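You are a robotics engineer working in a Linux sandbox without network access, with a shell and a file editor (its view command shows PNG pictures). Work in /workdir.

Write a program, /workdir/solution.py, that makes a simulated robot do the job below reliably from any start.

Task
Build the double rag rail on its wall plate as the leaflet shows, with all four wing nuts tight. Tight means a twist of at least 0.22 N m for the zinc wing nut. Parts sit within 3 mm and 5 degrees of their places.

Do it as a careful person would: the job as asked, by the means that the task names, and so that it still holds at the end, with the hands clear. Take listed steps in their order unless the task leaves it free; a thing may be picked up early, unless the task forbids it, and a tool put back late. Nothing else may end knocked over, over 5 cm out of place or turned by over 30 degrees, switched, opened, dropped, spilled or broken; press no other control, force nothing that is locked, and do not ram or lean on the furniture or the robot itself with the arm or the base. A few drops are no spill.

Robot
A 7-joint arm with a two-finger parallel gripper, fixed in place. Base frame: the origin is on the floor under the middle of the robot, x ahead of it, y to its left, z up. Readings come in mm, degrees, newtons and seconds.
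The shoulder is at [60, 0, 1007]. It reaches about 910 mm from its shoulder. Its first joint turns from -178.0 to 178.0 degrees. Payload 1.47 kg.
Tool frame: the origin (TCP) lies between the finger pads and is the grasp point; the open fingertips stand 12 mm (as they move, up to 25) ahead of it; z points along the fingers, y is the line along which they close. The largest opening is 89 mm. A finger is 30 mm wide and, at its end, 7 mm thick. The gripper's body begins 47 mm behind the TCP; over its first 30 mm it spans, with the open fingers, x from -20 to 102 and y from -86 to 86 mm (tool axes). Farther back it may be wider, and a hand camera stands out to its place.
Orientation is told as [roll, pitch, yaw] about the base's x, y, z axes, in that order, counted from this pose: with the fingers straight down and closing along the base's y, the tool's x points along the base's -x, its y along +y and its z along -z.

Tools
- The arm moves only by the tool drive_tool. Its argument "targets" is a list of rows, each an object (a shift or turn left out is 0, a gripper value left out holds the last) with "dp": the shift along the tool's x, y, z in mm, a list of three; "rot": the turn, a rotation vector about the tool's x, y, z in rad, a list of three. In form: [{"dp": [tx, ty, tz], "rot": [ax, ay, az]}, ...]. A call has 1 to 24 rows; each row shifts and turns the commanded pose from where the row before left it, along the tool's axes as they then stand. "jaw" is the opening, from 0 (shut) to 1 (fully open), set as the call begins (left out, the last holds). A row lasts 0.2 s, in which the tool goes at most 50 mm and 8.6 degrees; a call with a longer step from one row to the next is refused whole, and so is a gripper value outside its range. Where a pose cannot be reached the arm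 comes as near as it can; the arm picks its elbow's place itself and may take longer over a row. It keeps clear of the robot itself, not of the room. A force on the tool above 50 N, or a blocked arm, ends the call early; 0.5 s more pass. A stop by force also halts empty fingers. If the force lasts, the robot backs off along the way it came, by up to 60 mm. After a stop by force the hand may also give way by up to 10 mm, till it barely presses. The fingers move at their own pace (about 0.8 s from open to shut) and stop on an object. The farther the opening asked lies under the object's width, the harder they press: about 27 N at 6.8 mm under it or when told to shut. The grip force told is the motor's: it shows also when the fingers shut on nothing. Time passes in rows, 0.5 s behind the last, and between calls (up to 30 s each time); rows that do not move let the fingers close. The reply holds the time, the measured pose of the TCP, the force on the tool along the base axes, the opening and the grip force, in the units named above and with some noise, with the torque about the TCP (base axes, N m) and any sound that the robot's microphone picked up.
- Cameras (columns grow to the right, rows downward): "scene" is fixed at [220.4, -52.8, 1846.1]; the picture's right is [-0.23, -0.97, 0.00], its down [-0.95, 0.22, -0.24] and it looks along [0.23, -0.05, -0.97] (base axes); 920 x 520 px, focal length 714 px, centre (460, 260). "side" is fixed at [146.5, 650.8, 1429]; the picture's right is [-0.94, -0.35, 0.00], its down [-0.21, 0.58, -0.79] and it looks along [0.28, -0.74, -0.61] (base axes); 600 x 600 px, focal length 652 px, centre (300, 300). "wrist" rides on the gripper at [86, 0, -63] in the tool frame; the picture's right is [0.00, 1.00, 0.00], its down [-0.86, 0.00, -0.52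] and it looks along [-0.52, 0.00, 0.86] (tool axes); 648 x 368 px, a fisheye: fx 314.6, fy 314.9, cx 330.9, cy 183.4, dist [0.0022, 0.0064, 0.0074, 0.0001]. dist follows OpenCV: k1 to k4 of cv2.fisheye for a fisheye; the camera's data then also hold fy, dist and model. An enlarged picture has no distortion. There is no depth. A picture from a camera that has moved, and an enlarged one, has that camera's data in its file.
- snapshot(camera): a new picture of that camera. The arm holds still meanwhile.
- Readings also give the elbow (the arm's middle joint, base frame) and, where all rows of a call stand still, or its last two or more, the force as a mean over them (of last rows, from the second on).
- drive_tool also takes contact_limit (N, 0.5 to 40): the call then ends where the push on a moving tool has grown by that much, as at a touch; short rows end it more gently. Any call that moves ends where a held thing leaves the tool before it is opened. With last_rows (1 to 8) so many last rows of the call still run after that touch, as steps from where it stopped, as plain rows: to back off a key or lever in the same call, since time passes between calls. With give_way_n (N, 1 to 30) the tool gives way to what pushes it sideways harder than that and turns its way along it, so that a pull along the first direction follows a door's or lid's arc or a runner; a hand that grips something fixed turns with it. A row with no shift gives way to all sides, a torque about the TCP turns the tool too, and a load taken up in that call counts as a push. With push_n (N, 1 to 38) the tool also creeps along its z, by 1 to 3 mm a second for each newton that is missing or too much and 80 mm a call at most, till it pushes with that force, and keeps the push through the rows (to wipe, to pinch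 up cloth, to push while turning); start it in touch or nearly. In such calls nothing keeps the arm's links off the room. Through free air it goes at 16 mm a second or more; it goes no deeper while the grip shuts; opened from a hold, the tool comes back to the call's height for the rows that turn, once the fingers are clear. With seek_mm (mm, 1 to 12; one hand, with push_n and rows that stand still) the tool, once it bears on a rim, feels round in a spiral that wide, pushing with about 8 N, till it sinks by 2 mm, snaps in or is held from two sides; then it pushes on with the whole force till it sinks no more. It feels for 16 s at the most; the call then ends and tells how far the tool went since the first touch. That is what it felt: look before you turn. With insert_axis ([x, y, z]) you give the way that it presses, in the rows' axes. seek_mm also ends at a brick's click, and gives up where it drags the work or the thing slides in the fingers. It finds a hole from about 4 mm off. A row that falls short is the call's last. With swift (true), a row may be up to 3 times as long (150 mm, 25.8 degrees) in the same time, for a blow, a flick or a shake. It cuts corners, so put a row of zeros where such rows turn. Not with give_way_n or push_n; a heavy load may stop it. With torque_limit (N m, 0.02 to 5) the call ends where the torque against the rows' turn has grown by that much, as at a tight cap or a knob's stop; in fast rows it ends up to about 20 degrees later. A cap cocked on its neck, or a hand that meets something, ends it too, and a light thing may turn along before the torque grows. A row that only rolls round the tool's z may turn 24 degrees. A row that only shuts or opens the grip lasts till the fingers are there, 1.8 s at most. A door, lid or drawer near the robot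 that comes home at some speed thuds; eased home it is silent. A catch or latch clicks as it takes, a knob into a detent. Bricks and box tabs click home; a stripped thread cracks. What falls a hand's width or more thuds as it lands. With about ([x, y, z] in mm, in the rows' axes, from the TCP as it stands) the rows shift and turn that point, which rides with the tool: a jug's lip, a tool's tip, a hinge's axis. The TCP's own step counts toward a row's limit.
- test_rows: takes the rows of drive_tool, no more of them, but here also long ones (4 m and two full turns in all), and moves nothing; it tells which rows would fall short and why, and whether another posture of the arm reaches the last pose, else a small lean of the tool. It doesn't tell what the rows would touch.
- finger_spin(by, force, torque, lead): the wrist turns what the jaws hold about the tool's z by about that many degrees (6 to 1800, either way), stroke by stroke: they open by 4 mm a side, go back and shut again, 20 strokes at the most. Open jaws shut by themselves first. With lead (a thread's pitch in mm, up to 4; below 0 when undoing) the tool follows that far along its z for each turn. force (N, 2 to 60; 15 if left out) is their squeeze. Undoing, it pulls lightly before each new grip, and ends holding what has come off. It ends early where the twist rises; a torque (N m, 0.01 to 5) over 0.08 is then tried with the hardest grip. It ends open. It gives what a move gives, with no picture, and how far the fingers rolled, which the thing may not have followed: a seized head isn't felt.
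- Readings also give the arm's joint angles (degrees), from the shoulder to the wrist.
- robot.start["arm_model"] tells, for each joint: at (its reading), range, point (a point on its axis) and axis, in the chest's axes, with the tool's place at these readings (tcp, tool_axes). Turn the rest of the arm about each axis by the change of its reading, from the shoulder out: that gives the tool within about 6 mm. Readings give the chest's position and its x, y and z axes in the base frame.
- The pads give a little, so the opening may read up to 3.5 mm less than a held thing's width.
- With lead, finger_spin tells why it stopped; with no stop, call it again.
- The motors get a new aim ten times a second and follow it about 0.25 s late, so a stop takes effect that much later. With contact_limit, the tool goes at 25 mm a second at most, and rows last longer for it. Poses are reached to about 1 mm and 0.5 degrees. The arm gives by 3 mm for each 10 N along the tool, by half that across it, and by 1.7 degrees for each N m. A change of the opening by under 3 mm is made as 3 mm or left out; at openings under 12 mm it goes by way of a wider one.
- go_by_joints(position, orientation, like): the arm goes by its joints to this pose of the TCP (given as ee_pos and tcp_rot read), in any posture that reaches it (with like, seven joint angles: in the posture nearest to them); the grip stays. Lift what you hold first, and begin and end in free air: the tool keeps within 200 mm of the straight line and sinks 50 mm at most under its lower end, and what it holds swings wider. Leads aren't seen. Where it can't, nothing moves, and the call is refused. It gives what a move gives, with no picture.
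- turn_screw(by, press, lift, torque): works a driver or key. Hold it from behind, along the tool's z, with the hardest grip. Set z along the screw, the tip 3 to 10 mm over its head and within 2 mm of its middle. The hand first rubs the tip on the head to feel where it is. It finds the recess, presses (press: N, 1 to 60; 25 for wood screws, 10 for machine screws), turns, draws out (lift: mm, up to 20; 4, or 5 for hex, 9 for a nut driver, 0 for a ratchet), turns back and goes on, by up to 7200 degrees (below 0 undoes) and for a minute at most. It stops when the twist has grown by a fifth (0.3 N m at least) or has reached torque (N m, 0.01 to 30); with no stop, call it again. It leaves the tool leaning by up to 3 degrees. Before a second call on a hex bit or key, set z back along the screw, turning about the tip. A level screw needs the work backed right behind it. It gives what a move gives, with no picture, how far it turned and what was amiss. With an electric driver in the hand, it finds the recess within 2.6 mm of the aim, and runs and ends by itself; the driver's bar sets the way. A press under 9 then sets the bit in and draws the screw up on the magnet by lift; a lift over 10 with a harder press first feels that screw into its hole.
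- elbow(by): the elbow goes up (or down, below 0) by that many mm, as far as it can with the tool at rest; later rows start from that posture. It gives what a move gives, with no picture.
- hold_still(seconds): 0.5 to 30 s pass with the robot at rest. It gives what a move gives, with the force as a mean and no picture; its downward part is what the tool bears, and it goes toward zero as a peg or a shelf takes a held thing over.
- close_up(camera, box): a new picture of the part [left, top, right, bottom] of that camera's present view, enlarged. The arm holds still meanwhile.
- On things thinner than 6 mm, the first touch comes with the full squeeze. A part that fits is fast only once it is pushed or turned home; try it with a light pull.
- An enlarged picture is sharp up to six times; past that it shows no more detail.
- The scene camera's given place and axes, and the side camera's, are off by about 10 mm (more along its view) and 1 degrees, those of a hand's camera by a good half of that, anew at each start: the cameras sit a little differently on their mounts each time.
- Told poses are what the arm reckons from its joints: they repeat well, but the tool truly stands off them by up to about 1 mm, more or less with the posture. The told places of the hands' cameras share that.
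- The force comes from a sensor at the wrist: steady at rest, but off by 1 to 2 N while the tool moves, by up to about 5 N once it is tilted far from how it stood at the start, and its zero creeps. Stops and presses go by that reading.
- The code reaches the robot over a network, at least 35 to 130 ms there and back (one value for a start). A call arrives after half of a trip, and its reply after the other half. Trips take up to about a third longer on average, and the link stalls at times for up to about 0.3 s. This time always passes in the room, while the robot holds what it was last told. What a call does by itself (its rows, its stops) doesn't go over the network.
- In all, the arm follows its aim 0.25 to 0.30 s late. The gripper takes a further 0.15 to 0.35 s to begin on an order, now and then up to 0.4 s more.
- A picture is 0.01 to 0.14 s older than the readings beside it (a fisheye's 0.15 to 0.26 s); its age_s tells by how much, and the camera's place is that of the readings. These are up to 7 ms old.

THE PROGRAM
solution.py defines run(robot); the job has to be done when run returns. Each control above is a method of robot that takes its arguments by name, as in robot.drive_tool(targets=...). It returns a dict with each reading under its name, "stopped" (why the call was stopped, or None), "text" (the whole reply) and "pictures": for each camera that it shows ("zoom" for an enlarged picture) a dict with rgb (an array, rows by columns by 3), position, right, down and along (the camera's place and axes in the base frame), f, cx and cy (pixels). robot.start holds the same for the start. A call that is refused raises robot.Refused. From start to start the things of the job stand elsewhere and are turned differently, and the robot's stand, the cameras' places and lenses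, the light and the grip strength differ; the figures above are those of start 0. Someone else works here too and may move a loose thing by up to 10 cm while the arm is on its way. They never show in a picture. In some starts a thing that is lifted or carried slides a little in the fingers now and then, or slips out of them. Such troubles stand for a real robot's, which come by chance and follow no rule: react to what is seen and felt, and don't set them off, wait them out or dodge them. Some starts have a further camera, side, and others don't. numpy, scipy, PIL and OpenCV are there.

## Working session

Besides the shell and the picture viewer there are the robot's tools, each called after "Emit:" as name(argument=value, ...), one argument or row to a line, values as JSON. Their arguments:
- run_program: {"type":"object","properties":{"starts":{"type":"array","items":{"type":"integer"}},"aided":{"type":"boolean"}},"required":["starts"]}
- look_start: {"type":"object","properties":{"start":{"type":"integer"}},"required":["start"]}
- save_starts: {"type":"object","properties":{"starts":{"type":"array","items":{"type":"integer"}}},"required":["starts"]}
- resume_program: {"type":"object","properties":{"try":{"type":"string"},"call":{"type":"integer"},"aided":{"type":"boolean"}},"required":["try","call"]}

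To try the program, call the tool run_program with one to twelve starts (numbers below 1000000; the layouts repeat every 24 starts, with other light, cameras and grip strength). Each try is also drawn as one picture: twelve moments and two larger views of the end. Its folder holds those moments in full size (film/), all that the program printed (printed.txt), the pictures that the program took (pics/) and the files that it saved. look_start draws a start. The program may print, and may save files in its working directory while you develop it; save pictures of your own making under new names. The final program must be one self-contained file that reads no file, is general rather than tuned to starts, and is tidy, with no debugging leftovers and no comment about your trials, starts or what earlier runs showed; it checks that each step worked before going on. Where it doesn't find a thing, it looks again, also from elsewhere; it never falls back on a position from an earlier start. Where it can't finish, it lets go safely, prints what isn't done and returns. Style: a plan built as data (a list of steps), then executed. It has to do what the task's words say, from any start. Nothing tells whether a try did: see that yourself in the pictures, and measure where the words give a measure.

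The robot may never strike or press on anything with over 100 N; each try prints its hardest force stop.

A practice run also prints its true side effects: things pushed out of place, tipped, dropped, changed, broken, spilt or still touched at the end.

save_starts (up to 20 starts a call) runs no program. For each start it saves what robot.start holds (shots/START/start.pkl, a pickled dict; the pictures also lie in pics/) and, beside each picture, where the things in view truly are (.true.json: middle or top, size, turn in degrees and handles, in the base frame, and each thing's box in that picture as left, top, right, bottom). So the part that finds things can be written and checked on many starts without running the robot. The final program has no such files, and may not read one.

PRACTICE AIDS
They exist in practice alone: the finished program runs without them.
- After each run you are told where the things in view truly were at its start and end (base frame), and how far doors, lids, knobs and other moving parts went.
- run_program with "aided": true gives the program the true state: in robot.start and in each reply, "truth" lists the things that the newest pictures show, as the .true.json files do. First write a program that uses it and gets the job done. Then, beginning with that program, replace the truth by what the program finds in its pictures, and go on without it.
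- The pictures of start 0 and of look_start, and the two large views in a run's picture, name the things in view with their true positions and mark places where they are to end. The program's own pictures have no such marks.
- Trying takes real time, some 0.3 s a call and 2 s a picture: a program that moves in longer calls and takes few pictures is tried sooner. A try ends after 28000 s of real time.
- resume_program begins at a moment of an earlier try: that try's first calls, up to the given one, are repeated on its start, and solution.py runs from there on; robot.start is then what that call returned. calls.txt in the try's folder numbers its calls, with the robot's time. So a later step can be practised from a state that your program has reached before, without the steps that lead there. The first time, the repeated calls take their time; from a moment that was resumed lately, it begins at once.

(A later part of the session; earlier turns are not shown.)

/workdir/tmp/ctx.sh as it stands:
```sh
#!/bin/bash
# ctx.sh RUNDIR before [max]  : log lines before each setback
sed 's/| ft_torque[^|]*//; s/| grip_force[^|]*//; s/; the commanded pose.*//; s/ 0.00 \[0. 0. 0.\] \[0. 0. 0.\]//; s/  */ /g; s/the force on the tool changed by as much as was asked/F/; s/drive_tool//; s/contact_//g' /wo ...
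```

Emit:
run_program(
  starts=[56,50,52,55,57,58,61,62,66,69,51,72],
)

```text
start 56: the program ran to its end; ended at 2314 s after 1483 calls; force stops 0; side effects: none; picture: runs/035_start56/film.png
truly, at the start (base frame, mm): wall plate middle [510.0, -70.0, 791.0], turned -90.0 degrees; spacer block middle [539.0, 158.0, 759.0], turned 90.0 degrees; lower saddle middle [515.0, 202.0, 756.0], turned -90.0 degrees; upper clamp middle [613.0, 251.0, 747.0], turned -5.0 degrees; steel strap middle [378.0, 265.0, 760.0], turned -90.0 degrees; rail bar middle [398.0, -70.0, 760.0], turned -90.0 degrees; spacer block middle [515.0, -462.0, 756.0], turned -111.0 degrees; lower saddle middle [317.0, -334.0, 756.0], turned 87.0 degrees; upper clamp middle [337.0, -262.0, 756.0], turned 89.0 degrees; steel strap middle [378.0, -405.0, 760.0], turned -90.0 degrees; rail bar middle [340.0, -70.0, 760.0], turned -90.0 degrees; zinc wing nut middle [392.0, 324.0, 748.0], turned -168.0 degrees; zinc wing nut middle [285.0, 133.0, 748.0], turned 111.0 degrees; zinc wing nut middle [607.0, -12.0, 748.0], turned 111.0 degrees; zinc wing nut middle [524.0, -364.0, 757.0], turned -155.0 degrees; rail board middle [450.0, -70.0, 749.0], turned -90.0 degrees
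truly, at the end (base frame, mm): wall plate middle [509.0, -69.0, 791.0], turned -91.0 degrees; spacer block middle [511.0, 41.0, 780.0], turned 89.0 degrees; lower saddle middle [507.0, -180.0, 797.0], turned -91.0 degrees; upper clamp middle [507.0, -179.0, 812.0], turned -92.0 degrees; steel strap middle [507.0, -179.0, 822.0], turned -92.0 degrees; rail bar middle [529.0, -68.0, 805.0], turned -91.0 degrees; spacer block middle [508.0, -179.0, 780.0], turned -91.0 degrees; lower saddle middle [511.0, 40.0, 797.0], turned 89.0 degrees; upper clamp middle [510.0, 40.0, 812.0], turned 89.0 degrees; steel strap middle [511.0, 40.0, 822.0], turned -91.0 degrees; rail bar middle [489.0, -68.0, 805.0], turned -91.0 degrees; zinc wing nut middle [553.0, 40.0, 834.0], turned 12.0 degrees; zinc wing nut middle [550.0, -180.0, 834.0], turned -14.0 degrees; zinc wing nut middle [464.0, -178.0, 834.0], turned -14.0 degrees; zinc wing nut middle [468.0, 42.0, 834.0], turned -168.0 degrees; rag rail leaflet middle [745.0, -66.0, 873.0], turned -90.0 degrees
Could not screw on the near left wing nut: the wing nut has rolled.
Could not screw on the near right wing nut: the fingers met something beside the wing nut.
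Could not screw on the far right wing nut: the fingers met something beside the wing nut.
The rag rail is built, and all four wing nuts are tight.

start 50: the program ran to its end; ended at 2123 s after 1401 calls; force stops 0; side effects: none; picture: runs/035_start50/film.png
truly, at the start (base frame, mm): wall plate middle [460.0, -70.0, 791.0], turned -90.0 degrees; spacer block middle [279.0, 169.0, 759.0], turned -5.0 degrees; lower saddle middle [503.0, 145.0, 756.0], turned -79.0 degrees; upper clamp middle [390.0, 325.0, 747.0], turned 90.0 degrees; steel strap middle [328.0, 265.0, 760.0], turned -90.0 degrees; rail bar middle [348.0, -70.0, 760.0], turned -90.0 degrees; spacer block middle [236.0, -271.0, 755.0], turned -8.0 degrees; lower saddle middle [465.0, -280.0, 756.0], turned -90.0 degrees; upper clamp middle [488.0, -395.0, 756.0], turned -126.0 degrees; steel strap middle [328.0, -405.0, 760.0], turned -90.0 degrees; rail bar middle [290.0, -70.0, 760.0], turned -90.0 degrees; zinc wing nut middle [483.0, 313.0, 751.0], turned -127.0 degrees; zinc wing nut middle [468.0, 252.0, 757.0], turned -42.0 degrees; zinc wing nut middle [544.0, -271.0, 757.0], turned 89.0 degrees; zinc wing nut middle [319.0, -349.0, 757.0], turned 81.0 degrees; rail board middle [400.0, -70.0, 749.0], turned -90.0 degrees
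truly, at the end (base frame, mm): wall plate middle [459.0, -70.0, 791.0], turned -91.0 degrees; spacer block middle [461.0, 39.0, 780.0], turned -90.0 degrees; lower saddle middle [459.0, -180.0, 797.0], turned -90.0 degrees; upper clamp middle [458.0, -180.0, 812.0], turned 89.0 degrees; steel strap middle [458.0, -181.0, 822.0], turned -91.0 degrees; rail bar middle [480.0, -71.0, 805.0], turned -91.0 degrees; spacer block middle [459.0, -181.0, 780.0], turned 89.0 degrees; lower saddle middle [461.0, 40.0, 797.0], turned -90.0 degrees; upper clamp middle [461.0, 39.0, 812.0], turned -91.0 degrees; steel strap middle [461.0, 39.0, 822.0], turned -91.0 degrees; rail bar middle [439.0, -69.0, 805.0], turned -91.0 degrees; zinc wing nut middle [501.0, -180.0, 834.0], turned 159.0 degrees; zinc wing nut middle [415.0, -180.0, 834.0], turned -17.0 degrees; zinc wing nut middle [417.0, 40.0, 834.0], turned -167.0 degrees; zinc wing nut middle [503.0, 40.0, 834.0], turned -168.0 degrees; rag rail leaflet middle [691.0, -59.0, 873.0], turned -90.0 degrees
Could not screw on the far left wing nut: the wing nut has rolled.
Could not screw on the far left wing nut: the wing nut turned in the fingers.
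Could not screw on the far left wing nut: the wing nut has rolled.
Could not screw on the far right wing nut: the arm did not get through: stopped in row 7: the held thing left the tool; the commanded pose is now the measured one.
The rag rail is built, and all four wing nuts are tight.

start 52: the program ran to its end; ended at 2012 s after 1349 calls; force stops 0; side effects: none; picture: runs/035_start52/film.png
truly, at the start (base frame, mm): wall plate middle [445.0, 417.0, 791.0], turned -45.0 degrees; spacer block middle [150.0, 677.0, 757.0], turned 40.0 degrees; lower saddle middle [93.0, 607.0, 753.0], turned -46.0 degrees; upper clamp middle [280.0, 726.0, 754.0], turned -98.0 degrees; steel strap middle [115.0, 561.0, 760.0], turned -45.0 degrees; rail bar middle [366.0, 338.0, 760.0], turned -45.0 degrees; spacer block middle [643.0, 199.0, 759.0], turned 65.0 degrees; lower saddle middle [598.0, 272.0, 756.0], turned -45.0 degrees; upper clamp middle [748.0, 171.0, 752.0], turned -46.0 degrees; steel strap middle [589.0, 87.0, 760.0], turned -45.0 degrees; rail bar middle [325.0, 297.0, 760.0], turned -45.0 degrees; zinc wing nut middle [67.0, 482.0, 748.0], turned -80.0 degrees; zinc wing nut middle [152.0, 447.0, 757.0], turned 172.0 degrees; zinc wing nut middle [448.0, 176.0, 757.0], turned 22.0 degrees; zinc wing nut middle [445.0, 102.0, 748.0], turned 79.0 degrees; rail board middle [403.0, 375.0, 749.0], turned -45.0 degrees
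truly, at the end (base frame, mm): wall plate middle [443.0, 416.0, 791.0], turned -46.0 degrees; spacer block middle [520.0, 337.0, 780.0], turned -46.0 degrees; lower saddle middle [520.0, 337.0, 797.0], turned -46.0 degrees; upper clamp middle [366.0, 494.0, 812.0], turned -46.0 degrees; steel strap middle [519.0, 337.0, 822.0], turned -46.0 degrees; rail bar middle [456.0, 431.0, 805.0], turned -46.0 degrees; spacer block middle [367.0, 496.0, 780.0], turned 134.0 degrees; lower saddle middle [366.0, 494.0, 797.0], turned -45.0 degrees; upper clamp middle [519.0, 337.0, 812.0], turned -46.0 degrees; steel strap middle [366.0, 495.0, 822.0], turned -47.0 degrees; rail bar middle [428.0, 401.0, 805.0], turned -46.0 degrees; zinc wing nut middle [489.0, 307.0, 834.0], turned 46.0 degrees; zinc wing nut middle [397.0, 525.0, 834.0], turned 70.0 degrees; zinc wing nut middle [335.0, 465.0, 834.0], turned -112.0 degrees; zinc wing nut middle [550.0, 367.0, 834.0], turned -146.0 degrees; rag rail leaflet middle [589.0, 584.0, 873.0], turned -43.0 degrees
Could not put on the left upper clamp: the wall plate is not where it was.
Could not put on the left upper clamp: the fingers missed the upper clamp.
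The rag rail is built, and all four wing nuts are tight.

start 55: the program ran to its end; ended at 1715 s after 1197 calls; force stops 0; side effects: none; picture: runs/035_start55/film.png
truly, at the start (base frame, mm): wall plate middle [504.0, -169.0, 791.0], turned -92.0 degrees; spacer block middle [514.0, 41.0, 759.0], turned -92.0 degrees; lower saddle middle [299.0, 57.0, 755.0], turned -167.0 degrees; upper clamp middle [497.0, 215.0, 754.0], turned -100.0 degrees; steel strap middle [381.0, 169.0, 760.0], turned -92.0 degrees; rail bar middle [392.0, -166.0, 760.0], turned -92.0 degrees; spacer block middle [534.0, -542.0, 759.0], turned -115.0 degrees; lower saddle middle [503.0, -379.0, 756.0], turned -92.0 degrees; upper clamp middle [468.0, -455.0, 756.0], turned -92.0 degrees; steel strap middle [363.0, -500.0, 760.0], turned -92.0 degrees; rail bar middle [334.0, -164.0, 760.0], turned -92.0 degrees; zinc wing nut middle [409.0, 87.0, 757.0], turned 74.0 degrees; zinc wing nut middle [610.0, 50.0, 750.0], turned -87.0 degrees; zinc wing nut middle [562.0, -459.0, 757.0], turned 121.0 degrees; zinc wing nut middle [314.0, -377.0, 757.0], turned 18.0 degrees; rail board middle [444.0, -167.0, 749.0], turned -92.0 degrees
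truly, at the end (base frame, mm): wall plate middle [502.0, -168.0, 791.0], turned -92.0 degrees; spacer block middle [498.0, -279.0, 780.0], turned -92.0 degrees; lower saddle middle [498.0, -279.0, 797.0], turned 88.0 degrees; upper clamp middle [498.0, -278.0, 812.0], turned -92.0 degrees; steel strap middle [498.0, -279.0, 822.0], turned -92.0 degrees; rail bar middle [483.0, -168.0, 805.0], turned -92.0 degrees; spacer block middle [507.0, -58.0, 780.0], turned -92.0 degrees; lower saddle middle [506.0, -58.0, 797.0], turned -92.0 degrees; upper clamp middle [506.0, -59.0, 812.0], turned -92.0 degrees; steel strap middle [507.0, -59.0, 822.0], turned -92.0 degrees; rail bar middle [522.0, -169.0, 805.0], turned -92.0 degrees; zinc wing nut middle [541.0, -280.0, 834.0], turned -22.0 degrees; zinc wing nut middle [464.0, -56.0, 834.0], turned 0.0 degrees; zinc wing nut middle [455.0, -276.0, 834.0], turned 152.0 degrees; zinc wing nut middle [550.0, -60.0, 834.0], turned 175.0 degrees; rail board middle [444.0, -167.0, 749.0], turned -92.0 degrees
Could not screw on the far right wing nut: the wing nut has rolled.
The rag rail is built, and all four wing nuts are tight.

start 57: the program ran to its end; ended at 2084 s after 1340 calls; force stops 0; side effects: none; picture: runs/035_start57/film.png
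truly, at the start (base frame, mm): wall plate middle [410.0, 382.0, 791.0], turned -45.0 degrees; spacer block middle [265.0, 534.0, 759.0], turned -45.0 degrees; lower saddle middle [117.0, 404.0, 756.0], turned 145.0 degrees; upper clamp middle [147.0, 661.0, 755.0], turned -156.0 degrees; steel strap middle [80.0, 525.0, 760.0], turned -45.0 degrees; rail bar middle [331.0, 303.0, 760.0], turned -45.0 degrees; spacer block middle [713.0, 158.0, 759.0], turned 38.0 degrees; lower saddle middle [492.0, 182.0, 756.0], turned 134.0 degrees; upper clamp middle [606.0, 193.0, 756.0], turned -45.0 degrees; steel strap middle [554.0, 52.0, 760.0], turned -45.0 degrees; rail bar middle [290.0, 262.0, 760.0], turned -45.0 degrees; zinc wing nut middle [14.0, 545.0, 748.0], turned 129.0 degrees; zinc wing nut middle [78.0, 592.0, 748.0], turned 25.0 degrees; zinc wing nut middle [634.0, 68.0, 748.0], turned -162.0 degrees; zinc wing nut middle [537.0, 124.0, 757.0], turned -172.0 degrees; rail board middle [368.0, 339.0, 749.0], turned -45.0 degrees
truly, at the end (base frame, mm): wall plate middle [408.0, 381.0, 791.0], turned -45.0 degrees; spacer block middle [485.0, 304.0, 780.0], turned -45.0 degrees; lower saddle middle [486.0, 304.0, 797.0], turned 135.0 degrees; upper clamp middle [486.0, 304.0, 812.0], turned 135.0 degrees; steel strap middle [486.0, 304.0, 822.0], turned -46.0 degrees; rail bar middle [423.0, 395.0, 805.0], turned -45.0 degrees; spacer block middle [331.0, 459.0, 780.0], turned 135.0 degrees; lower saddle middle [330.0, 459.0, 797.0], turned 135.0 degrees; upper clamp middle [330.0, 459.0, 812.0], turned -45.0 degrees; steel strap middle [331.0, 460.0, 822.0], turned -45.0 degrees; rail bar middle [394.0, 367.0, 805.0], turned -45.0 degrees; zinc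 wing nut middle [516.0, 334.0, 834.0], turned 46.0 degrees; zinc wing nut middle [455.0, 273.0, 834.0], turned 45.0 degrees; zinc wing nut middle [361.0, 489.0, 834.0], turned -115.0 degrees; zinc wing nut middle [300.0, 429.0, 834.0], turned -112.0 degrees; rail board middle [368.0, 340.0, 749.0], turned -45.0 degrees
Could not put on the right spacer block: the fingers missed the spacer block.
Could not screw on the far left wing nut: the fingers missed the wing nut.
The rag rail is built, and all four wing nuts are tight.

start 58: the program ran to its end; ended at 1158 s after 862 calls; force stops 0; side effects: none; picture: runs/035_start58/film.png
truly, at the start (base frame, mm): wall plate middle [465.0, 396.0, 791.0], turned 138.0 degrees; spacer block middle [167.0, 630.0, 759.0], turned -141.0 degrees; lower saddle middle [287.0, 683.0, 756.0], turned 13.0 degrees; upper clamp middle [146.0, 487.0, 756.0], turned -35.0 degrees; steel strap middle [113.0, 555.0, 760.0], turned -45.0 degrees; rail bar middle [269.0, 250.0, 751.0], turned 134.0 degrees; spacer block middle [740.0, 142.0, 753.0], turned 166.0 degrees; lower saddle middle [593.0, 264.0, 756.0], turned -45.0 degrees; upper clamp middle [606.0, 214.0, 756.0], turned 136.0 degrees; steel strap middle [584.0, 79.0, 760.0], turned -45.0 degrees; rail bar middle [321.0, 290.0, 760.0], turned -45.0 degrees; zinc wing nut middle [357.0, 343.0, 757.0], turned -17.0 degrees; zinc wing nut middle [50.0, 566.0, 748.0], turned -147.0 degrees; zinc wing nut middle [404.0, 304.0, 757.0], turned -7.0 degrees; zinc wing nut middle [500.0, 51.0, 750.0], turned 132.0 degrees; rail board middle [399.0, 367.0, 749.0], turned -45.0 degrees
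truly, at the end (base frame, mm): wall plate middle [466.0, 396.0, 791.0], turned 138.0 degrees; spacer block middle [384.0, 470.0, 780.0], turned 138.0 degrees; lower saddle middle [547.0, 322.0, 797.0], turned -42.0 degrees; upper clamp middle [146.0, 487.0, 756.0], turned -35.0 degrees; steel strap middle [113.0, 555.0, 760.0], turned -45.0 degrees; rail bar middle [451.0, 393.0, 811.0], turned -38.0 degrees; spacer block middle [547.0, 324.0, 780.0], turned -42.0 degrees; lower saddle middle [385.0, 470.0, 797.0], turned -42.0 degrees; upper clamp middle [295.0, 324.0, 756.0], turned -141.0 degrees; steel strap middle [584.0, 79.0, 760.0], turned -45.0 degrees; rail bar middle [478.0, 412.0, 805.0], turned 137.0 degrees; zinc wing nut middle [357.0, 343.0, 757.0], turned -17.0 degrees; zinc wing nut middle [50.0, 566.0, 748.0], turned -147.0 degrees; zinc wing nut middle [404.0, 304.0, 757.0], turned -7.0 degrees; zinc wing nut middle [500.0, 51.0, 750.0], turned 132.0 degrees; rail board middle [399.0, 367.0, 749.0], turned -45.0 degrees
Could not put on the left upper clamp: the wall plate is not where it was.
Could not put on the left upper clamp: the wall plate is not where it was.
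Could not put on the left upper clamp: the wall plate is not where it was.
Could not put on the left upper clamp: the wall plate is not where it was.
Could not put on the left upper clamp: the wall plate is not where it was.
Could not put on the left upper clamp: the wall plate is not where it was.
Could not put on the left upper clamp: the wall plate is not where it was.
Could not put on the left upper clamp: the wall plate is not where it was.
Not done: put on the left upper clamp; put on the right upper clamp; put on the left steel strap; put on the right steel strap; centre the far rail bar; centre the near rail bar; screw on the near left wing nut; screw on the far left wing nut; screw on the near right wing nut; screw on the far right wing nut; check that the near left wing nut is still tight; check that the far left wing nut is still tight; check that the near right wing nut is still tight; check that the far right wing nut is still tight.

start 61: the program ran to its end; ended at 2118 s after 1386 calls; force stops 0; side effects: none; picture: runs/035_start61/film.png
truly, at the start (base frame, mm): wall plate middle [510.0, -70.0, 791.0], turned -90.0 degrees; spacer block middle [515.0, 140.0, 759.0], turned -90.0 degrees; lower saddle middle [437.0, 214.0, 756.0], turned 78.0 degrees; upper clamp middle [301.0, 171.0, 756.0], turned 131.0 degrees; steel strap middle [378.0, 265.0, 760.0], turned -90.0 degrees; rail bar middle [291.0, -45.0, 756.0], turned 84.0 degrees; spacer block middle [549.0, -450.0, 758.0], turned 75.0 degrees; lower saddle middle [515.0, -280.0, 756.0], turned -90.0 degrees; upper clamp middle [515.0, -342.0, 756.0], turned -90.0 degrees; steel strap middle [378.0, -405.0, 760.0], turned -90.0 degrees; rail bar middle [340.0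, -70.0, 760.0], turned -90.0 degrees; zinc wing nut middle [602.0, 171.0, 748.0], turned -103.0 degrees; zinc wing nut middle [411.0, 16.0, 757.0], turned 58.0 degrees; zinc wing nut middle [335.0, -363.0, 757.0], turned -167.0 degrees; zinc wing nut middle [357.0, -460.0, 748.0], turned 169.0 degrees; rail board middle [450.0, -70.0, 749.0], turned -90.0 degrees
truly, at the end (base frame, mm): wall plate middle [509.0, -67.0, 791.0], turned -91.0 degrees; spacer block middle [512.0, 43.0, 780.0], turned -91.0 degrees; lower saddle middle [508.0, -177.0, 797.0], turned 89.0 degrees; upper clamp middle [511.0, 42.0, 812.0], turned 89.0 degrees; steel strap middle [508.0, -178.0, 822.0], turned -91.0 degrees; rail bar middle [489.0, -67.0, 805.0], turned 89.0 degrees; spacer block middle [508.0, -176.0, 780.0], turned 89.0 degrees; lower saddle middle [511.0, 44.0, 797.0], turned -91.0 degrees; upper clamp middle [508.0, -178.0, 812.0], turned -91.0 degrees; steel strap middle [512.0, 43.0, 822.0], turned -91.0 degrees; rail bar middle [529.0, -68.0, 805.0], turned -91.0 degrees; zinc wing nut middle [465.0, -176.0, 834.0], turned -16.0 degrees; zinc wing nut middle [554.0, 42.0, 834.0], turned 3.0 degrees; zinc wing nut middle [468.0, 44.0, 834.0], turned -169.0 degrees; zinc wing nut middle [551.0, -178.0, 834.0], turned 166.0 degrees; rail board middle [450.0, -70.0, 749.0], turned -90.0 degrees
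Could not screw on the near right wing nut: the wing nut slipped out of the fingers.
The rag rail is built, and all four wing nuts are tight.

start 62: the program ran to its end; ended at 2091 s after 1459 calls; force stops 0; side effects: none; picture: runs/035_start62/film.png
truly, at the start (base frame, mm): wall plate middle [445.0, 344.0, 791.0], turned -47.0 degrees; spacer block middle [244.0, 647.0, 759.0], turned -37.0 degrees; lower saddle middle [313.0, 621.0, 755.0], turned -26.0 degrees; upper clamp middle [151.0, 605.0, 753.0], turned -137.0 degrees; steel strap middle [119.0, 497.0, 760.0], turned -47.0 degrees; rail bar middle [364.0, 267.0, 760.0], turned -47.0 degrees; spacer block middle [692.0, 40.0, 757.0], turned -139.0 degrees; lower saddle middle [600.0, 174.0, 756.0], turned 131.0 degrees; upper clamp middle [636.0, 150.0, 756.0], turned -47.0 degrees; steel strap middle [580.0, 10.0, 760.0], turned -47.0 degrees; rail bar middle [322.0, 227.0, 760.0], turned -47.0 degrees; zinc wing nut middle [151.0, 404.0, 757.0], turned 75.0 degrees; zinc wing nut middle [115.0, 375.0, 748.0], turned -38.0 degrees; zinc wing nut middle [447.0, 103.0, 757.0], turned 120.0 degrees; zinc wing nut middle [433.0, 63.0, 757.0], turned 151.0 degrees; rail board middle [402.0, 303.0, 749.0], turned -47.0 degrees
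truly, at the end (base frame, mm): wall plate middle [445.0, 343.0, 791.0], turned -47.0 degrees; spacer block middle [521.0, 264.0, 780.0], turned -47.0 degrees; lower saddle middle [520.0, 264.0, 797.0], turned -46.0 degrees; upper clamp middle [521.0, 263.0, 812.0], turned 134.0 degrees; steel strap middle [521.0, 263.0, 822.0], turned -46.0 degrees; rail bar middle [459.0, 358.0, 805.0], turned -47.0 degrees; spacer block middle [370.0, 423.0, 780.0], turned -47.0 degrees; lower saddle middle [370.0, 423.0, 797.0], turned 133.0 degrees; upper clamp middle [370.0, 423.0, 812.0], turned -46.0 degrees; steel strap middle [369.0, 423.0, 822.0], turned -46.0 degrees; rail bar middle [431.0, 329.0, 805.0], turned -46.0 degrees; zinc wing nut middle [489.0, 234.0, 834.0], turned 36.0 degrees; zinc wing nut middle [551.0, 293.0, 834.0], turned 41.0 degrees; zinc wing nut middle [400.0, 453.0, 834.0], turned -125.0 degrees; zinc wing nut middle [338.0, 394.0, 834.0], turned -112.0 degrees; rag rail leaflet middle [630.0, 510.0, 873.0], turned -50.0 degrees
Could not put on the left lower saddle: the lower saddle slipped out of the fingers.
Could not screw on the near left wing nut: the wing nut turned in the fingers.
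Could not screw on the far left wing nut: the arm did not get through: stopped in row 12: the held thing left the tool; the commanded pose is now the measured one.
Could not screw on the near right wing nut: the arm did not get through: stopped in row 9: the arm was blocked (arm near the robot's body); the commanded pose is now the measured one.
The rag rail is built, and all four wing nuts are tight.

start 66: the program ran to its end; ended at 1715 s after 1198 calls; force stops 0; side effects: none; picture: runs/035_start66/film.png
truly, at the start (base frame, mm): wall plate middle [456.0, -194.0, 791.0], turned -93.0 degrees; spacer block middle [480.0, 56.0, 759.0], turned -91.0 degrees; lower saddle middle [482.0, 118.0, 756.0], turned -91.0 degrees; upper clamp middle [472.0, 192.0, 756.0], turned 52.0 degrees; steel strap middle [347.0, 184.0, 760.0], turned -91.0 degrees; rail bar middle [358.0, -151.0, 760.0], turned -91.0 degrees; spacer block middle [502.0, -533.0, 759.0], turned -60.0 degrees; lower saddle middle [460.0, -383.0, 756.0], turned -88.0 degrees; upper clamp middle [469.0, -426.0, 756.0], turned -91.0 degrees; steel strap middle [330.0, -486.0, 760.0], turned -91.0 degrees; rail bar middle [297.0, -119.0, 760.0], turned -93.0 degrees; zinc wing nut middle [259.0, 104.0, 748.0], turned 84.0 degrees; zinc wing nut middle [479.0, 0.0, 757.0], turned -3.0 degrees; zinc wing nut middle [240.0, -331.0, 748.0], turned 96.0 degrees; zinc wing nut middle [249.0, -422.0, 750.0], turned 61.0 degrees; rag rail leaflet middle [708.0, -84.0, 873.0], turned -93.0 degrees
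truly, at the end (base frame, mm): wall plate middle [454.0, -191.0, 791.0], turned -93.0 degrees; spacer block middle [449.0, -300.0, 780.0], turned -93.0 degrees; lower saddle middle [461.0, -81.0, 797.0], turned -93.0 degrees; upper clamp middle [460.0, -82.0, 812.0], turned 87.0 degrees; steel strap middle [449.0, -301.0, 822.0], turned -93.0 degrees; rail bar middle [434.0, -190.0, 805.0], turned -93.0 degrees; spacer block middle [461.0, -82.0, 780.0], turned -93.0 degrees; lower saddle middle [448.0, -301.0, 797.0], turned -93.0 degrees; upper clamp middle [448.0, -301.0, 812.0], turned -93.0 degrees; steel strap middle [460.0, -81.0, 822.0], turned -93.0 degrees; rail bar middle [474.0, -192.0, 805.0], turned -93.0 degrees; zinc wing nut middle [491.0, -303.0, 834.0], turned -27.0 degrees; zinc wing nut middle [503.0, -83.0, 834.0], turned -19.0 degrees; zinc wing nut middle [405.0, -298.0, 834.0], turned -30.0 degrees; zinc wing nut middle [417.0, -79.0, 834.0], turned 84.0 degrees; rail board middle [410.0, -153.0, 749.0], turned -91.0 degrees
The rag rail is built, and all four wing nuts are tight.

start 69: the program ran to its end; ended at 1961 s after 1257 calls; force stops 0; side effects: none; picture: runs/035_start69/film.png
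truly, at the start (base frame, mm): wall plate middle [389.0, 401.0, 791.0], turned 131.0 degrees; spacer block middle [121.0, 350.0, 758.0], turned 30.0 degrees; lower saddle middle [188.0, 532.0, 756.0], turned -153.0 degrees; upper clamp middle [214.0, 641.0, 756.0], turned -13.0 degrees; steel strap middle [84.0, 498.0, 760.0], turned -45.0 degrees; rail bar middle [334.0, 274.0, 760.0], turned -45.0 degrees; spacer block middle [706.0, 119.0, 759.0], turned 176.0 degrees; lower saddle middle [565.0, 208.0, 756.0], turned -45.0 degrees; upper clamp middle [609.0, 164.0, 756.0], turned -45.0 degrees; steel strap middle [557.0, 23.0, 760.0], turned -45.0 degrees; rail bar middle [293.0, 233.0, 760.0], turned -45.0 degrees; zinc wing nut middle [173.0, 378.0, 757.0], turned -122.0 degrees; zinc wing nut middle [276.0, 572.0, 757.0], turned 104.0 degrees; zinc wing nut middle [584.0, 295.0, 757.0], turned -60.0 degrees; zinc wing nut middle [446.0, 32.0, 757.0], turned -147.0 degrees
truly, at the end (base frame, mm): wall plate middle [388.0, 400.0, 791.0], turned 130.0 degrees; spacer block middle [317.0, 484.0, 780.0], turned -49.0 degrees; lower saddle middle [461.0, 316.0, 797.0], turned 130.0 degrees; upper clamp middle [317.0, 483.0, 812.0], turned -50.0 degrees; steel strap middle [460.0, 316.0, 822.0], turned -50.0 degrees; rail bar middle [374.0, 387.0, 805.0], turned -49.0 degrees; spacer block middle [460.0, 317.0, 780.0], turned 130.0 degrees; lower saddle middle [317.0, 483.0, 797.0], turned -49.0 degrees; upper clamp middle [460.0, 317.0, 812.0], turned -49.0 degrees; steel strap middle [318.0, 483.0, 822.0], turned -50.0 degrees; rail bar middle [405.0, 412.0, 805.0], turned -50.0 degrees; zinc wing nut middle [492.0, 344.0, 834.0], turned 48.0 degrees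; zinc wing nut middle [427.0, 288.0, 834.0], turned 53.0 degrees; zinc wing nut middle [284.0, 455.0, 834.0], turned 73.0 degrees; zinc wing nut middle [349.0, 511.0, 834.0], turned -111.0 degrees; rail board middle [371.0, 311.0, 749.0], turned -45.0 degrees
Could not put on the right lower saddle: the fingers missed the lower saddle.
The rag rail is built, and all four wing nuts are tight.

start 51: the program ran to its end; ended at 1860 s after 1286 calls; force stops 0; side effects: none; picture: runs/035_start51/film.png
truly, at the start (base frame, mm): wall plate middle [563.0, -20.0, 791.0], turned -90.0 degrees; spacer block middle [569.0, 190.0, 759.0], turned -90.0 degrees; lower saddle middle [569.0, 252.0, 756.0], turned -90.0 degrees; upper clamp middle [601.0, 339.0, 756.0], turned -36.0 degrees; steel strap middle [432.0, 316.0, 760.0], turned -90.0 degrees; rail bar middle [451.0, -19.0, 760.0], turned -90.0 degrees; spacer block middle [663.0, -340.0, 757.0], turned -80.0 degrees; lower saddle middle [568.0, -230.0, 756.0], turned -90.0 degrees; upper clamp middle [568.0, -292.0, 756.0], turned -90.0 degrees; steel strap middle [430.0, -354.0, 760.0], turned -90.0 degrees; rail bar middle [345.0, -86.0, 756.0], turned -99.0 degrees; zinc wing nut middle [348.0, 97.0, 749.0], turned -102.0 degrees; zinc wing nut middle [378.0, 177.0, 757.0], turned 36.0 degrees; zinc wing nut middle [569.0, -393.0, 757.0], turned -74.0 degrees; zinc wing nut middle [381.0, -292.0, 757.0], turned 18.0 degrees; rail board middle [503.0, -19.0, 749.0], turned -90.0 degrees
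truly, at the end (base frame, mm): wall plate middle [562.0, -20.0, 791.0], turned -91.0 degrees; spacer block middle [561.0, -130.0, 780.0], turned -91.0 degrees; lower saddle middle [560.0, -130.0, 797.0], turned -91.0 degrees; upper clamp middle [564.0, 89.0, 812.0], turned -91.0 degrees; steel strap middle [561.0, -131.0, 822.0], turned -91.0 degrees; rail bar middle [582.0, -19.0, 805.0], turned 89.0 degrees; spacer block middle [564.0, 90.0, 780.0], turned -91.0 degrees; lower saddle middle [564.0, 90.0, 797.0], turned -91.0 degrees; upper clamp middle [560.0, -131.0, 812.0], turned -91.0 degrees; steel strap middle [564.0, 89.0, 822.0], turned -91.0 degrees; rail bar middle [542.0, -20.0, 805.0], turned -91.0 degrees; zinc wing nut middle [603.0, -130.0, 834.0], turned -9.0 degrees; zinc wing nut middle [517.0, -129.0, 834.0], turned -11.0 degrees; zinc wing nut middle [520.0, 91.0, 834.0], turned -162.0 degrees; zinc wing nut middle [606.0, 90.0, 834.0], turned -173.0 degrees; rail board middle [503.0, -20.0, 749.0], turned -90.0 degrees
Could not lay in the far rail bar: the rail bar slipped out of the fingers.
The rag rail is built, and all four wing nuts are tight.

start 72: the program ran to its end; ended at 2014 s after 1358 calls; force stops 0; side effects: none; picture: runs/035_start72/film.png
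truly, at the start (base frame, mm): wall plate middle [510.0, -120.0, 791.0], turned -90.0 degrees; spacer block middle [515.0, 90.0, 759.0], turned -90.0 degrees; lower saddle middle [526.0, 182.0, 756.0], turned -85.0 degrees; upper clamp middle [537.0, 274.0, 753.0], turned -165.0 degrees; steel strap middle [378.0, 215.0, 760.0], turned -90.0 degrees; rail bar middle [398.0, -120.0, 760.0], turned -90.0 degrees; spacer block middle [515.0, -454.0, 759.0], turned -90.0 degrees; lower saddle middle [515.0, -330.0, 756.0], turned -90.0 degrees; upper clamp middle [501.0, -392.0, 756.0], turned -113.0 degrees; steel strap middle [378.0, -455.0, 760.0], turned -90.0 degrees; rail bar middle [318.0, -184.0, 758.0], turned -73.0 degrees; zinc wing nut middle [299.0, 177.0, 750.0], turned 93.0 degrees; zinc wing nut middle [321.0, 27.0, 757.0], turned -35.0 degrees; zinc wing nut middle [571.0, -506.0, 748.0], turned -58.0 degrees; zinc wing nut middle [498.0, -512.0, 748.0], turned 7.0 degrees; rail board middle [450.0, -120.0, 749.0], turned -90.0 degrees
truly, at the end (base frame, mm): wall plate middle [507.0, -119.0, 791.0], turned -90.0 degrees; spacer block middle [508.0, -9.0, 780.0], turned -90.0 degrees; lower saddle middle [508.0, -229.0, 797.0], turned -89.0 degrees; upper clamp middle [508.0, -230.0, 812.0], turned 90.0 degrees; steel strap middle [508.0, -229.0, 822.0], turned -90.0 degrees; rail bar middle [488.0, -118.0, 805.0], turned -90.0 degrees; spacer block middle [508.0, -229.0, 780.0], turned -90.0 degrees; lower saddle middle [507.0, -9.0, 797.0], turned -89.0 degrees; upper clamp middle [507.0, -9.0, 812.0], turned -90.0 degrees; steel strap middle [507.0, -9.0, 822.0], turned -90.0 degrees; rail bar middle [528.0, -118.0, 805.0], turned -90.0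 degrees; zinc wing nut middle [464.0, -229.0, 834.0], turned 156.0 degrees; zinc wing nut middle [464.0, -9.0, 834.0], turned -171.0 degrees; zinc wing nut middle [550.0, -229.0, 834.0], turned 141.0 degrees; zinc wing nut middle [550.0, -9.0, 834.0], turned -174.0 degrees; rail board middle [450.0, -120.0, 749.0], turned -90.0 degrees
Could not screw on the far left wing nut: the fingers missed the wing nut.
Could not screw on the near right wing nut: the wing nut slipped out of the fingers.
The rag rail is built, and all four wing nuts are tight.
```

```bash
cd /workdir; ls; wc -l src/*.py; tmp/ctx.sh 035_start58 6 3 | cut -c1-260
```

```text
__pycache__
mk.sh
mkd.sh
mkr.sh
pics
runs
shots
solution.py
src
src_bak1
src_bak2
src_bak3
src_bak4
start0
tmp
    74 src/10_math.py
   120 src/20_shape.py
   118 src/25_parts.py
   183 src/30_fit.py
   182 src/40_arm.py
    62 src/45_eye.py
   202 src/50_map.py
   175 src/60_scene.py
    94 src/70_work.py
   166 src/72_find.py
   141 src/75_grasp.py
   289 src/77_handle.py
   167 src/80_build.py
   155 src/85_nut.py
    45 src/88_plan.py
    60 src/base0.py
    29 src/cam0.py
    12 src/d_full.py
     8 src/d_res.py
     1 src/d_rng.py
    50 src/dev_log.py
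    18 src/dev_rec.py
     2 src/dev_state.py
     7 src/dev_util.py
    20 src/e1.py
    31 src/e10.py
    18 src/e11.py
    36 src/e12.py
    30 src/e2.py
    18 src/e3.py
    39 src/e4.py
    21 src/e5.py
    28 src/e6.py
     7 src/e7.py
    20 src/e8.py
    23 src/e9.py
  2651 total
 76 c386 t536 grasp open 38 width 26 bite 7.0 polar [586. 21. 782. -0. -1. 24.] 0.00 [ 0. -0. 25.3] [-180. -0. 0.]
 77 c390 t541 hover upper clamp 0.78 [606. 214.9 756.8] [ 0.2 -0.7 45.8] moved [ 0. 0.1 -0.2] [ 0.5 -0. 0.1]
 78 c394 t550 shut width 26.1 force 23.1 [-0.3, 0.1, -0.1] 0.00 [-0.6 0.1 24.9] [-179.8 -0.2 0.4]
```

```bash
cd /workdir; cat src/80_build.py
```

```text
# ---------------------------------------------------------------------------
# Building parts in
# ---------------------------------------------------------------------------

FEELERS = [np.zeros(3)] * 2 + list(0.8 * spokes(Z, 6)[[0, 3, 1, 4, 2, 5]])     # where to aim, try after try


def seats(kind, spot):
    """The poses, in the plate's frame, in which a part sits rightly at this spot."""
    T = shift([*spot, kind.level]) @ turn(Z * (0 if kind is BAR else 90))
    return [T @ turn(Z * yaw) @ turn(X * flip) for yaw in (0, 180) for flip in (0, 180)[:1 + kind.two_sided]]


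def over_studs(kind):
    """How high above its seat a part clears the studs."""
    return STUD_TOP - kind.level + kind.size[2] / 2


class Builder(Handler):
    def tool_for(self, seat, height=0.0):
        return self.scene.plate @ shift(Z * height) @ seat @ inv(self.grip)

    def release_height(self, seat):
        """How near to its seat the fingers have room to bring the held part, or None."""
        width = self.arm.opening + 1.5
        for height in np.arange(0, 8.0):
            T = self.tool_for(seat, height)
            if min(self.scene.room([T], width), self.scene.room([T, T @ shift(-Z * 30)], width + 8)) >= -0.2:
                return height
        return None

    def seat_for_held(self, spot):
        """The seat that the held part can be brought to as it is held now, or None."""
        kind = self.held.kind
        if abs(self.grip[1, 1]) < math.cos(math.radians(4)):
            return None
        options = [(self.arm.strain(T) + abs(self.arm.polar(T)[5]) / 300, seat) for seat in seats(kind, spot)
                   for T in [self.tool_for(seat)] if T[2, 2] < -0.8]
        for seat in cheapest(options):
            if (self.release_height(seat) is not None
                    and self.can_reach(self.tool_for(seat, over_studs(kind) + 15), self.tool_for(seat))):
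                return seat
        return None

    def fetch(self, kind, suits):
        """Takes a part up, and sets it down and takes it anew until suits() gives something, which it returns."""
        for _ in range(8):
            parts = sorted(self.scene.loose(kind), key=self.precedence)
            if not parts:
                raise Setback(f"no {kind.name} is to be seen")
            if self.take_one_of(parts):
                way = suits()
                if way is not None:
                    return way
                self.find_again(self.set_down())
            elif not any(self.make_room(part) for part in parts):
                raise Setback(f"there is no way to take the {kind.name}")
        raise Setback(f"the {kind.name} does not come to lie well in the hand")

    def precedence(self, part):
        """What lies on top is taken first, and what lies right side up."""
        return -round(part.place[2] / 8) - 2 * part.upright - self.scene.parts.index(part) / 100

    def line_up(self, seat):
        """Measures the held part and the plate from close by, and brings the part over its seat."""
        kind, along = self.held.kind, self.scene.plate[:3, 0]
        high = self.lifted(self.tool_for(seat, over_studs(kind)))
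        side = math.copysign(1, -np.dot(high[:3, 0], along) if kind is BAR else seat[0, 3])
        self.travel(high if kind is BAR else self.lifted(shift(-55 * side * along) @ high))
        if not self.sight_held():
            raise Setback(f"the {kind.name} is not to be seen in the hand")
        if not self.sight_plate(side):
            raise Setback("the wall plate is not where it was")
        self.arm.line(self.lifted(self.tool_for(seat, over_studs(kind))))
        self.arm.trim(self.tool_for(seat, over_studs(kind) + 3))

    def install(self, kind, spot):
        """Builds a block or a bar in, and sees to it that it sits rightly."""
        for part, seat in itertools.product(self.scene.loose(kind), seats(kind, spot)):
            off = inv(self.scene.plate @ seat) @ part.pose      # it may have fallen onto its seat
            if norm(off[:3, 3]) < 3 and norm(rotation_of(off)) < 4:
                part.pose, part.built = self.scene.plate @ seat, True
        if not self.scene.built_at(kind, spot):
            seat = self.fetch(kind, lambda: self.seat_for_held(spot))
            for offset in FEELERS:
                aim = shift(offset) @ seat
                self.line_up(aim)
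                short = self.lower(self.tool_for(aim, over_studs(kind) - 4), slow=8, limit=5.0)
                LOG("entered", str(self.arm.reply["contact_force"]), short, inv(self.tool_for(seat)) @ self.arm.pose)
                self.check_grip()
                if short < 0.8:
                    break
            else:
                raise Setback(f"the {kind.name} does not go over the studs")
            short = self.lower(self.tool_for(aim, self.release_height(seat) or 0.0), slow=4, limit=9.0)
            LOG("seated", f"h {self.release_height(seat)} {self.arm.reply['contact_force']}", short, inv(self.tool_for(seat)) @ self.arm.pose)
            self.let_go(3.0, built=True).pose = self.scene.plate @ seat
            self.rise(40)
        if kind is BAR:
            self.centre_bar(spot)
        else:
            self.seat_block(self.scene.built_at(kind, spot))

    def seat_block(self, part):
        """Looks whether a block lies on its seat; if that is in doubt, presses it down and feels its height."""
        kind = part.kind
        view = self.look_at(part.outline, 12, part)
        seen, score = fit(kind.shape, part.pose, [view], FINE, (1, 1, 5, 3, 3, 1))
        LOG("check", kind.name, score, inv(part.pose) @ seen, [view], kind.shape, None, seen)
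        if score > 0.62 and norm(seen[:3, 3] - part.place) < 2.2 and norm(rotation_of(seen @ inv(part.pose))) < 2.5:
            return
        top = part.place + Z * (kind.size[2] / 2 + tip_reach(0))
        tools = [upright_tool(top, heading(part.pose[:3, 0]) + yaw) for yaw in range(0, 360, 90)]
        tool = max(tools, key=lambda T: min(self.scene.room([shift(Z * 3) @ T], 0, part), 1) - 5 * self.arm.strain(T))
        self.travel(self.lifted(tool))
        self.arm.jaws(0)
        height = self.lower(shift(-Z * 4) @ tool, limit=12.0) - 4
        LOG("pressed", kind.name, height, self.arm.pose)
        self.rise()
        if height < -3:
            self.scene.lose(part)
        if abs(height) > 3:
            raise Setback(f"the {kind.name} is not on its seat")

    def bar_offset(self, bar):
        """How far a built-in bar is seen off its seat, along the plate."""
        along = self.scene.plate[:3, 0]
        for tip in (20, 0, 35):
            views = []
            for x in (-CAP_X, CAP_X):
                self.go_and_face(bar.place + along * x, heading(self.scene.plate[:3, 1]), 200, tip)
                views.append(self.look_at(bar.place + along * x, 45, bar))
            seen, score = best(fit(BAR.shape, shift(along * x) @ bar.pose, views, FINE, (5, 5, 0.1, 0.05, 0.05, 3))
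                               for x in range(-27, 28, 3))
            off = (seen[:3, 3] - bar.place) @ self.scene.plate[:3, :3]
            shades = [view.shade(seen[:3, 3] + along * x + Z * 9 + 6 * spokes(Z, 16))
                      for view, x in zip(views, (-CAP_X, CAP_X))]
            LOG("bar", f"shade {max(shades):.2f}", score, shift(off), views, BAR.shape, None, seen)
            if score > 0.2 and max(shades) < 0.53 and abs(off[1]) < 4:
                return off[0]
        self.scene.lose(bar)
        raise Setback("the rail bar is not in its grooves")

    def centre_bar(self, spot):
        """Slides a bar along its grooves until it stands out alike at both ends."""
        arm, bar = self.arm, self.scene.built_at(BAR, spot)
        if not bar:
            raise Setback("the rail bar is not in its grooves")
        for _ in range(4):
            off = self.bar_offset(bar)
            if abs(off) < 1.3:
                return
            way = self.scene.plate[:3, 0] * off
            tools = (upright_tool(bar.place + way + Z * 18, heading(way) + yaw) for yaw in (0, 180))
            tool = min(tools, key=lambda T: arm.strain(T) + abs(arm.polar(T)[5]) / 300)
            self.travel(self.lifted(tool))
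            arm.jaws(27)
            arm.trim(shift(Z * 20) @ tool)
            if self.lower(tool, limit=5.0) > 2:
                raise Setback("the fingers met something beside the rail bar")
            arm.jaws(0)
            self.lower(shift(-way) @ tool, limit=10.0)
            arm.jaws(27)
            self.rise()
        raise Setback("the rail bar does not come to the middle")
```

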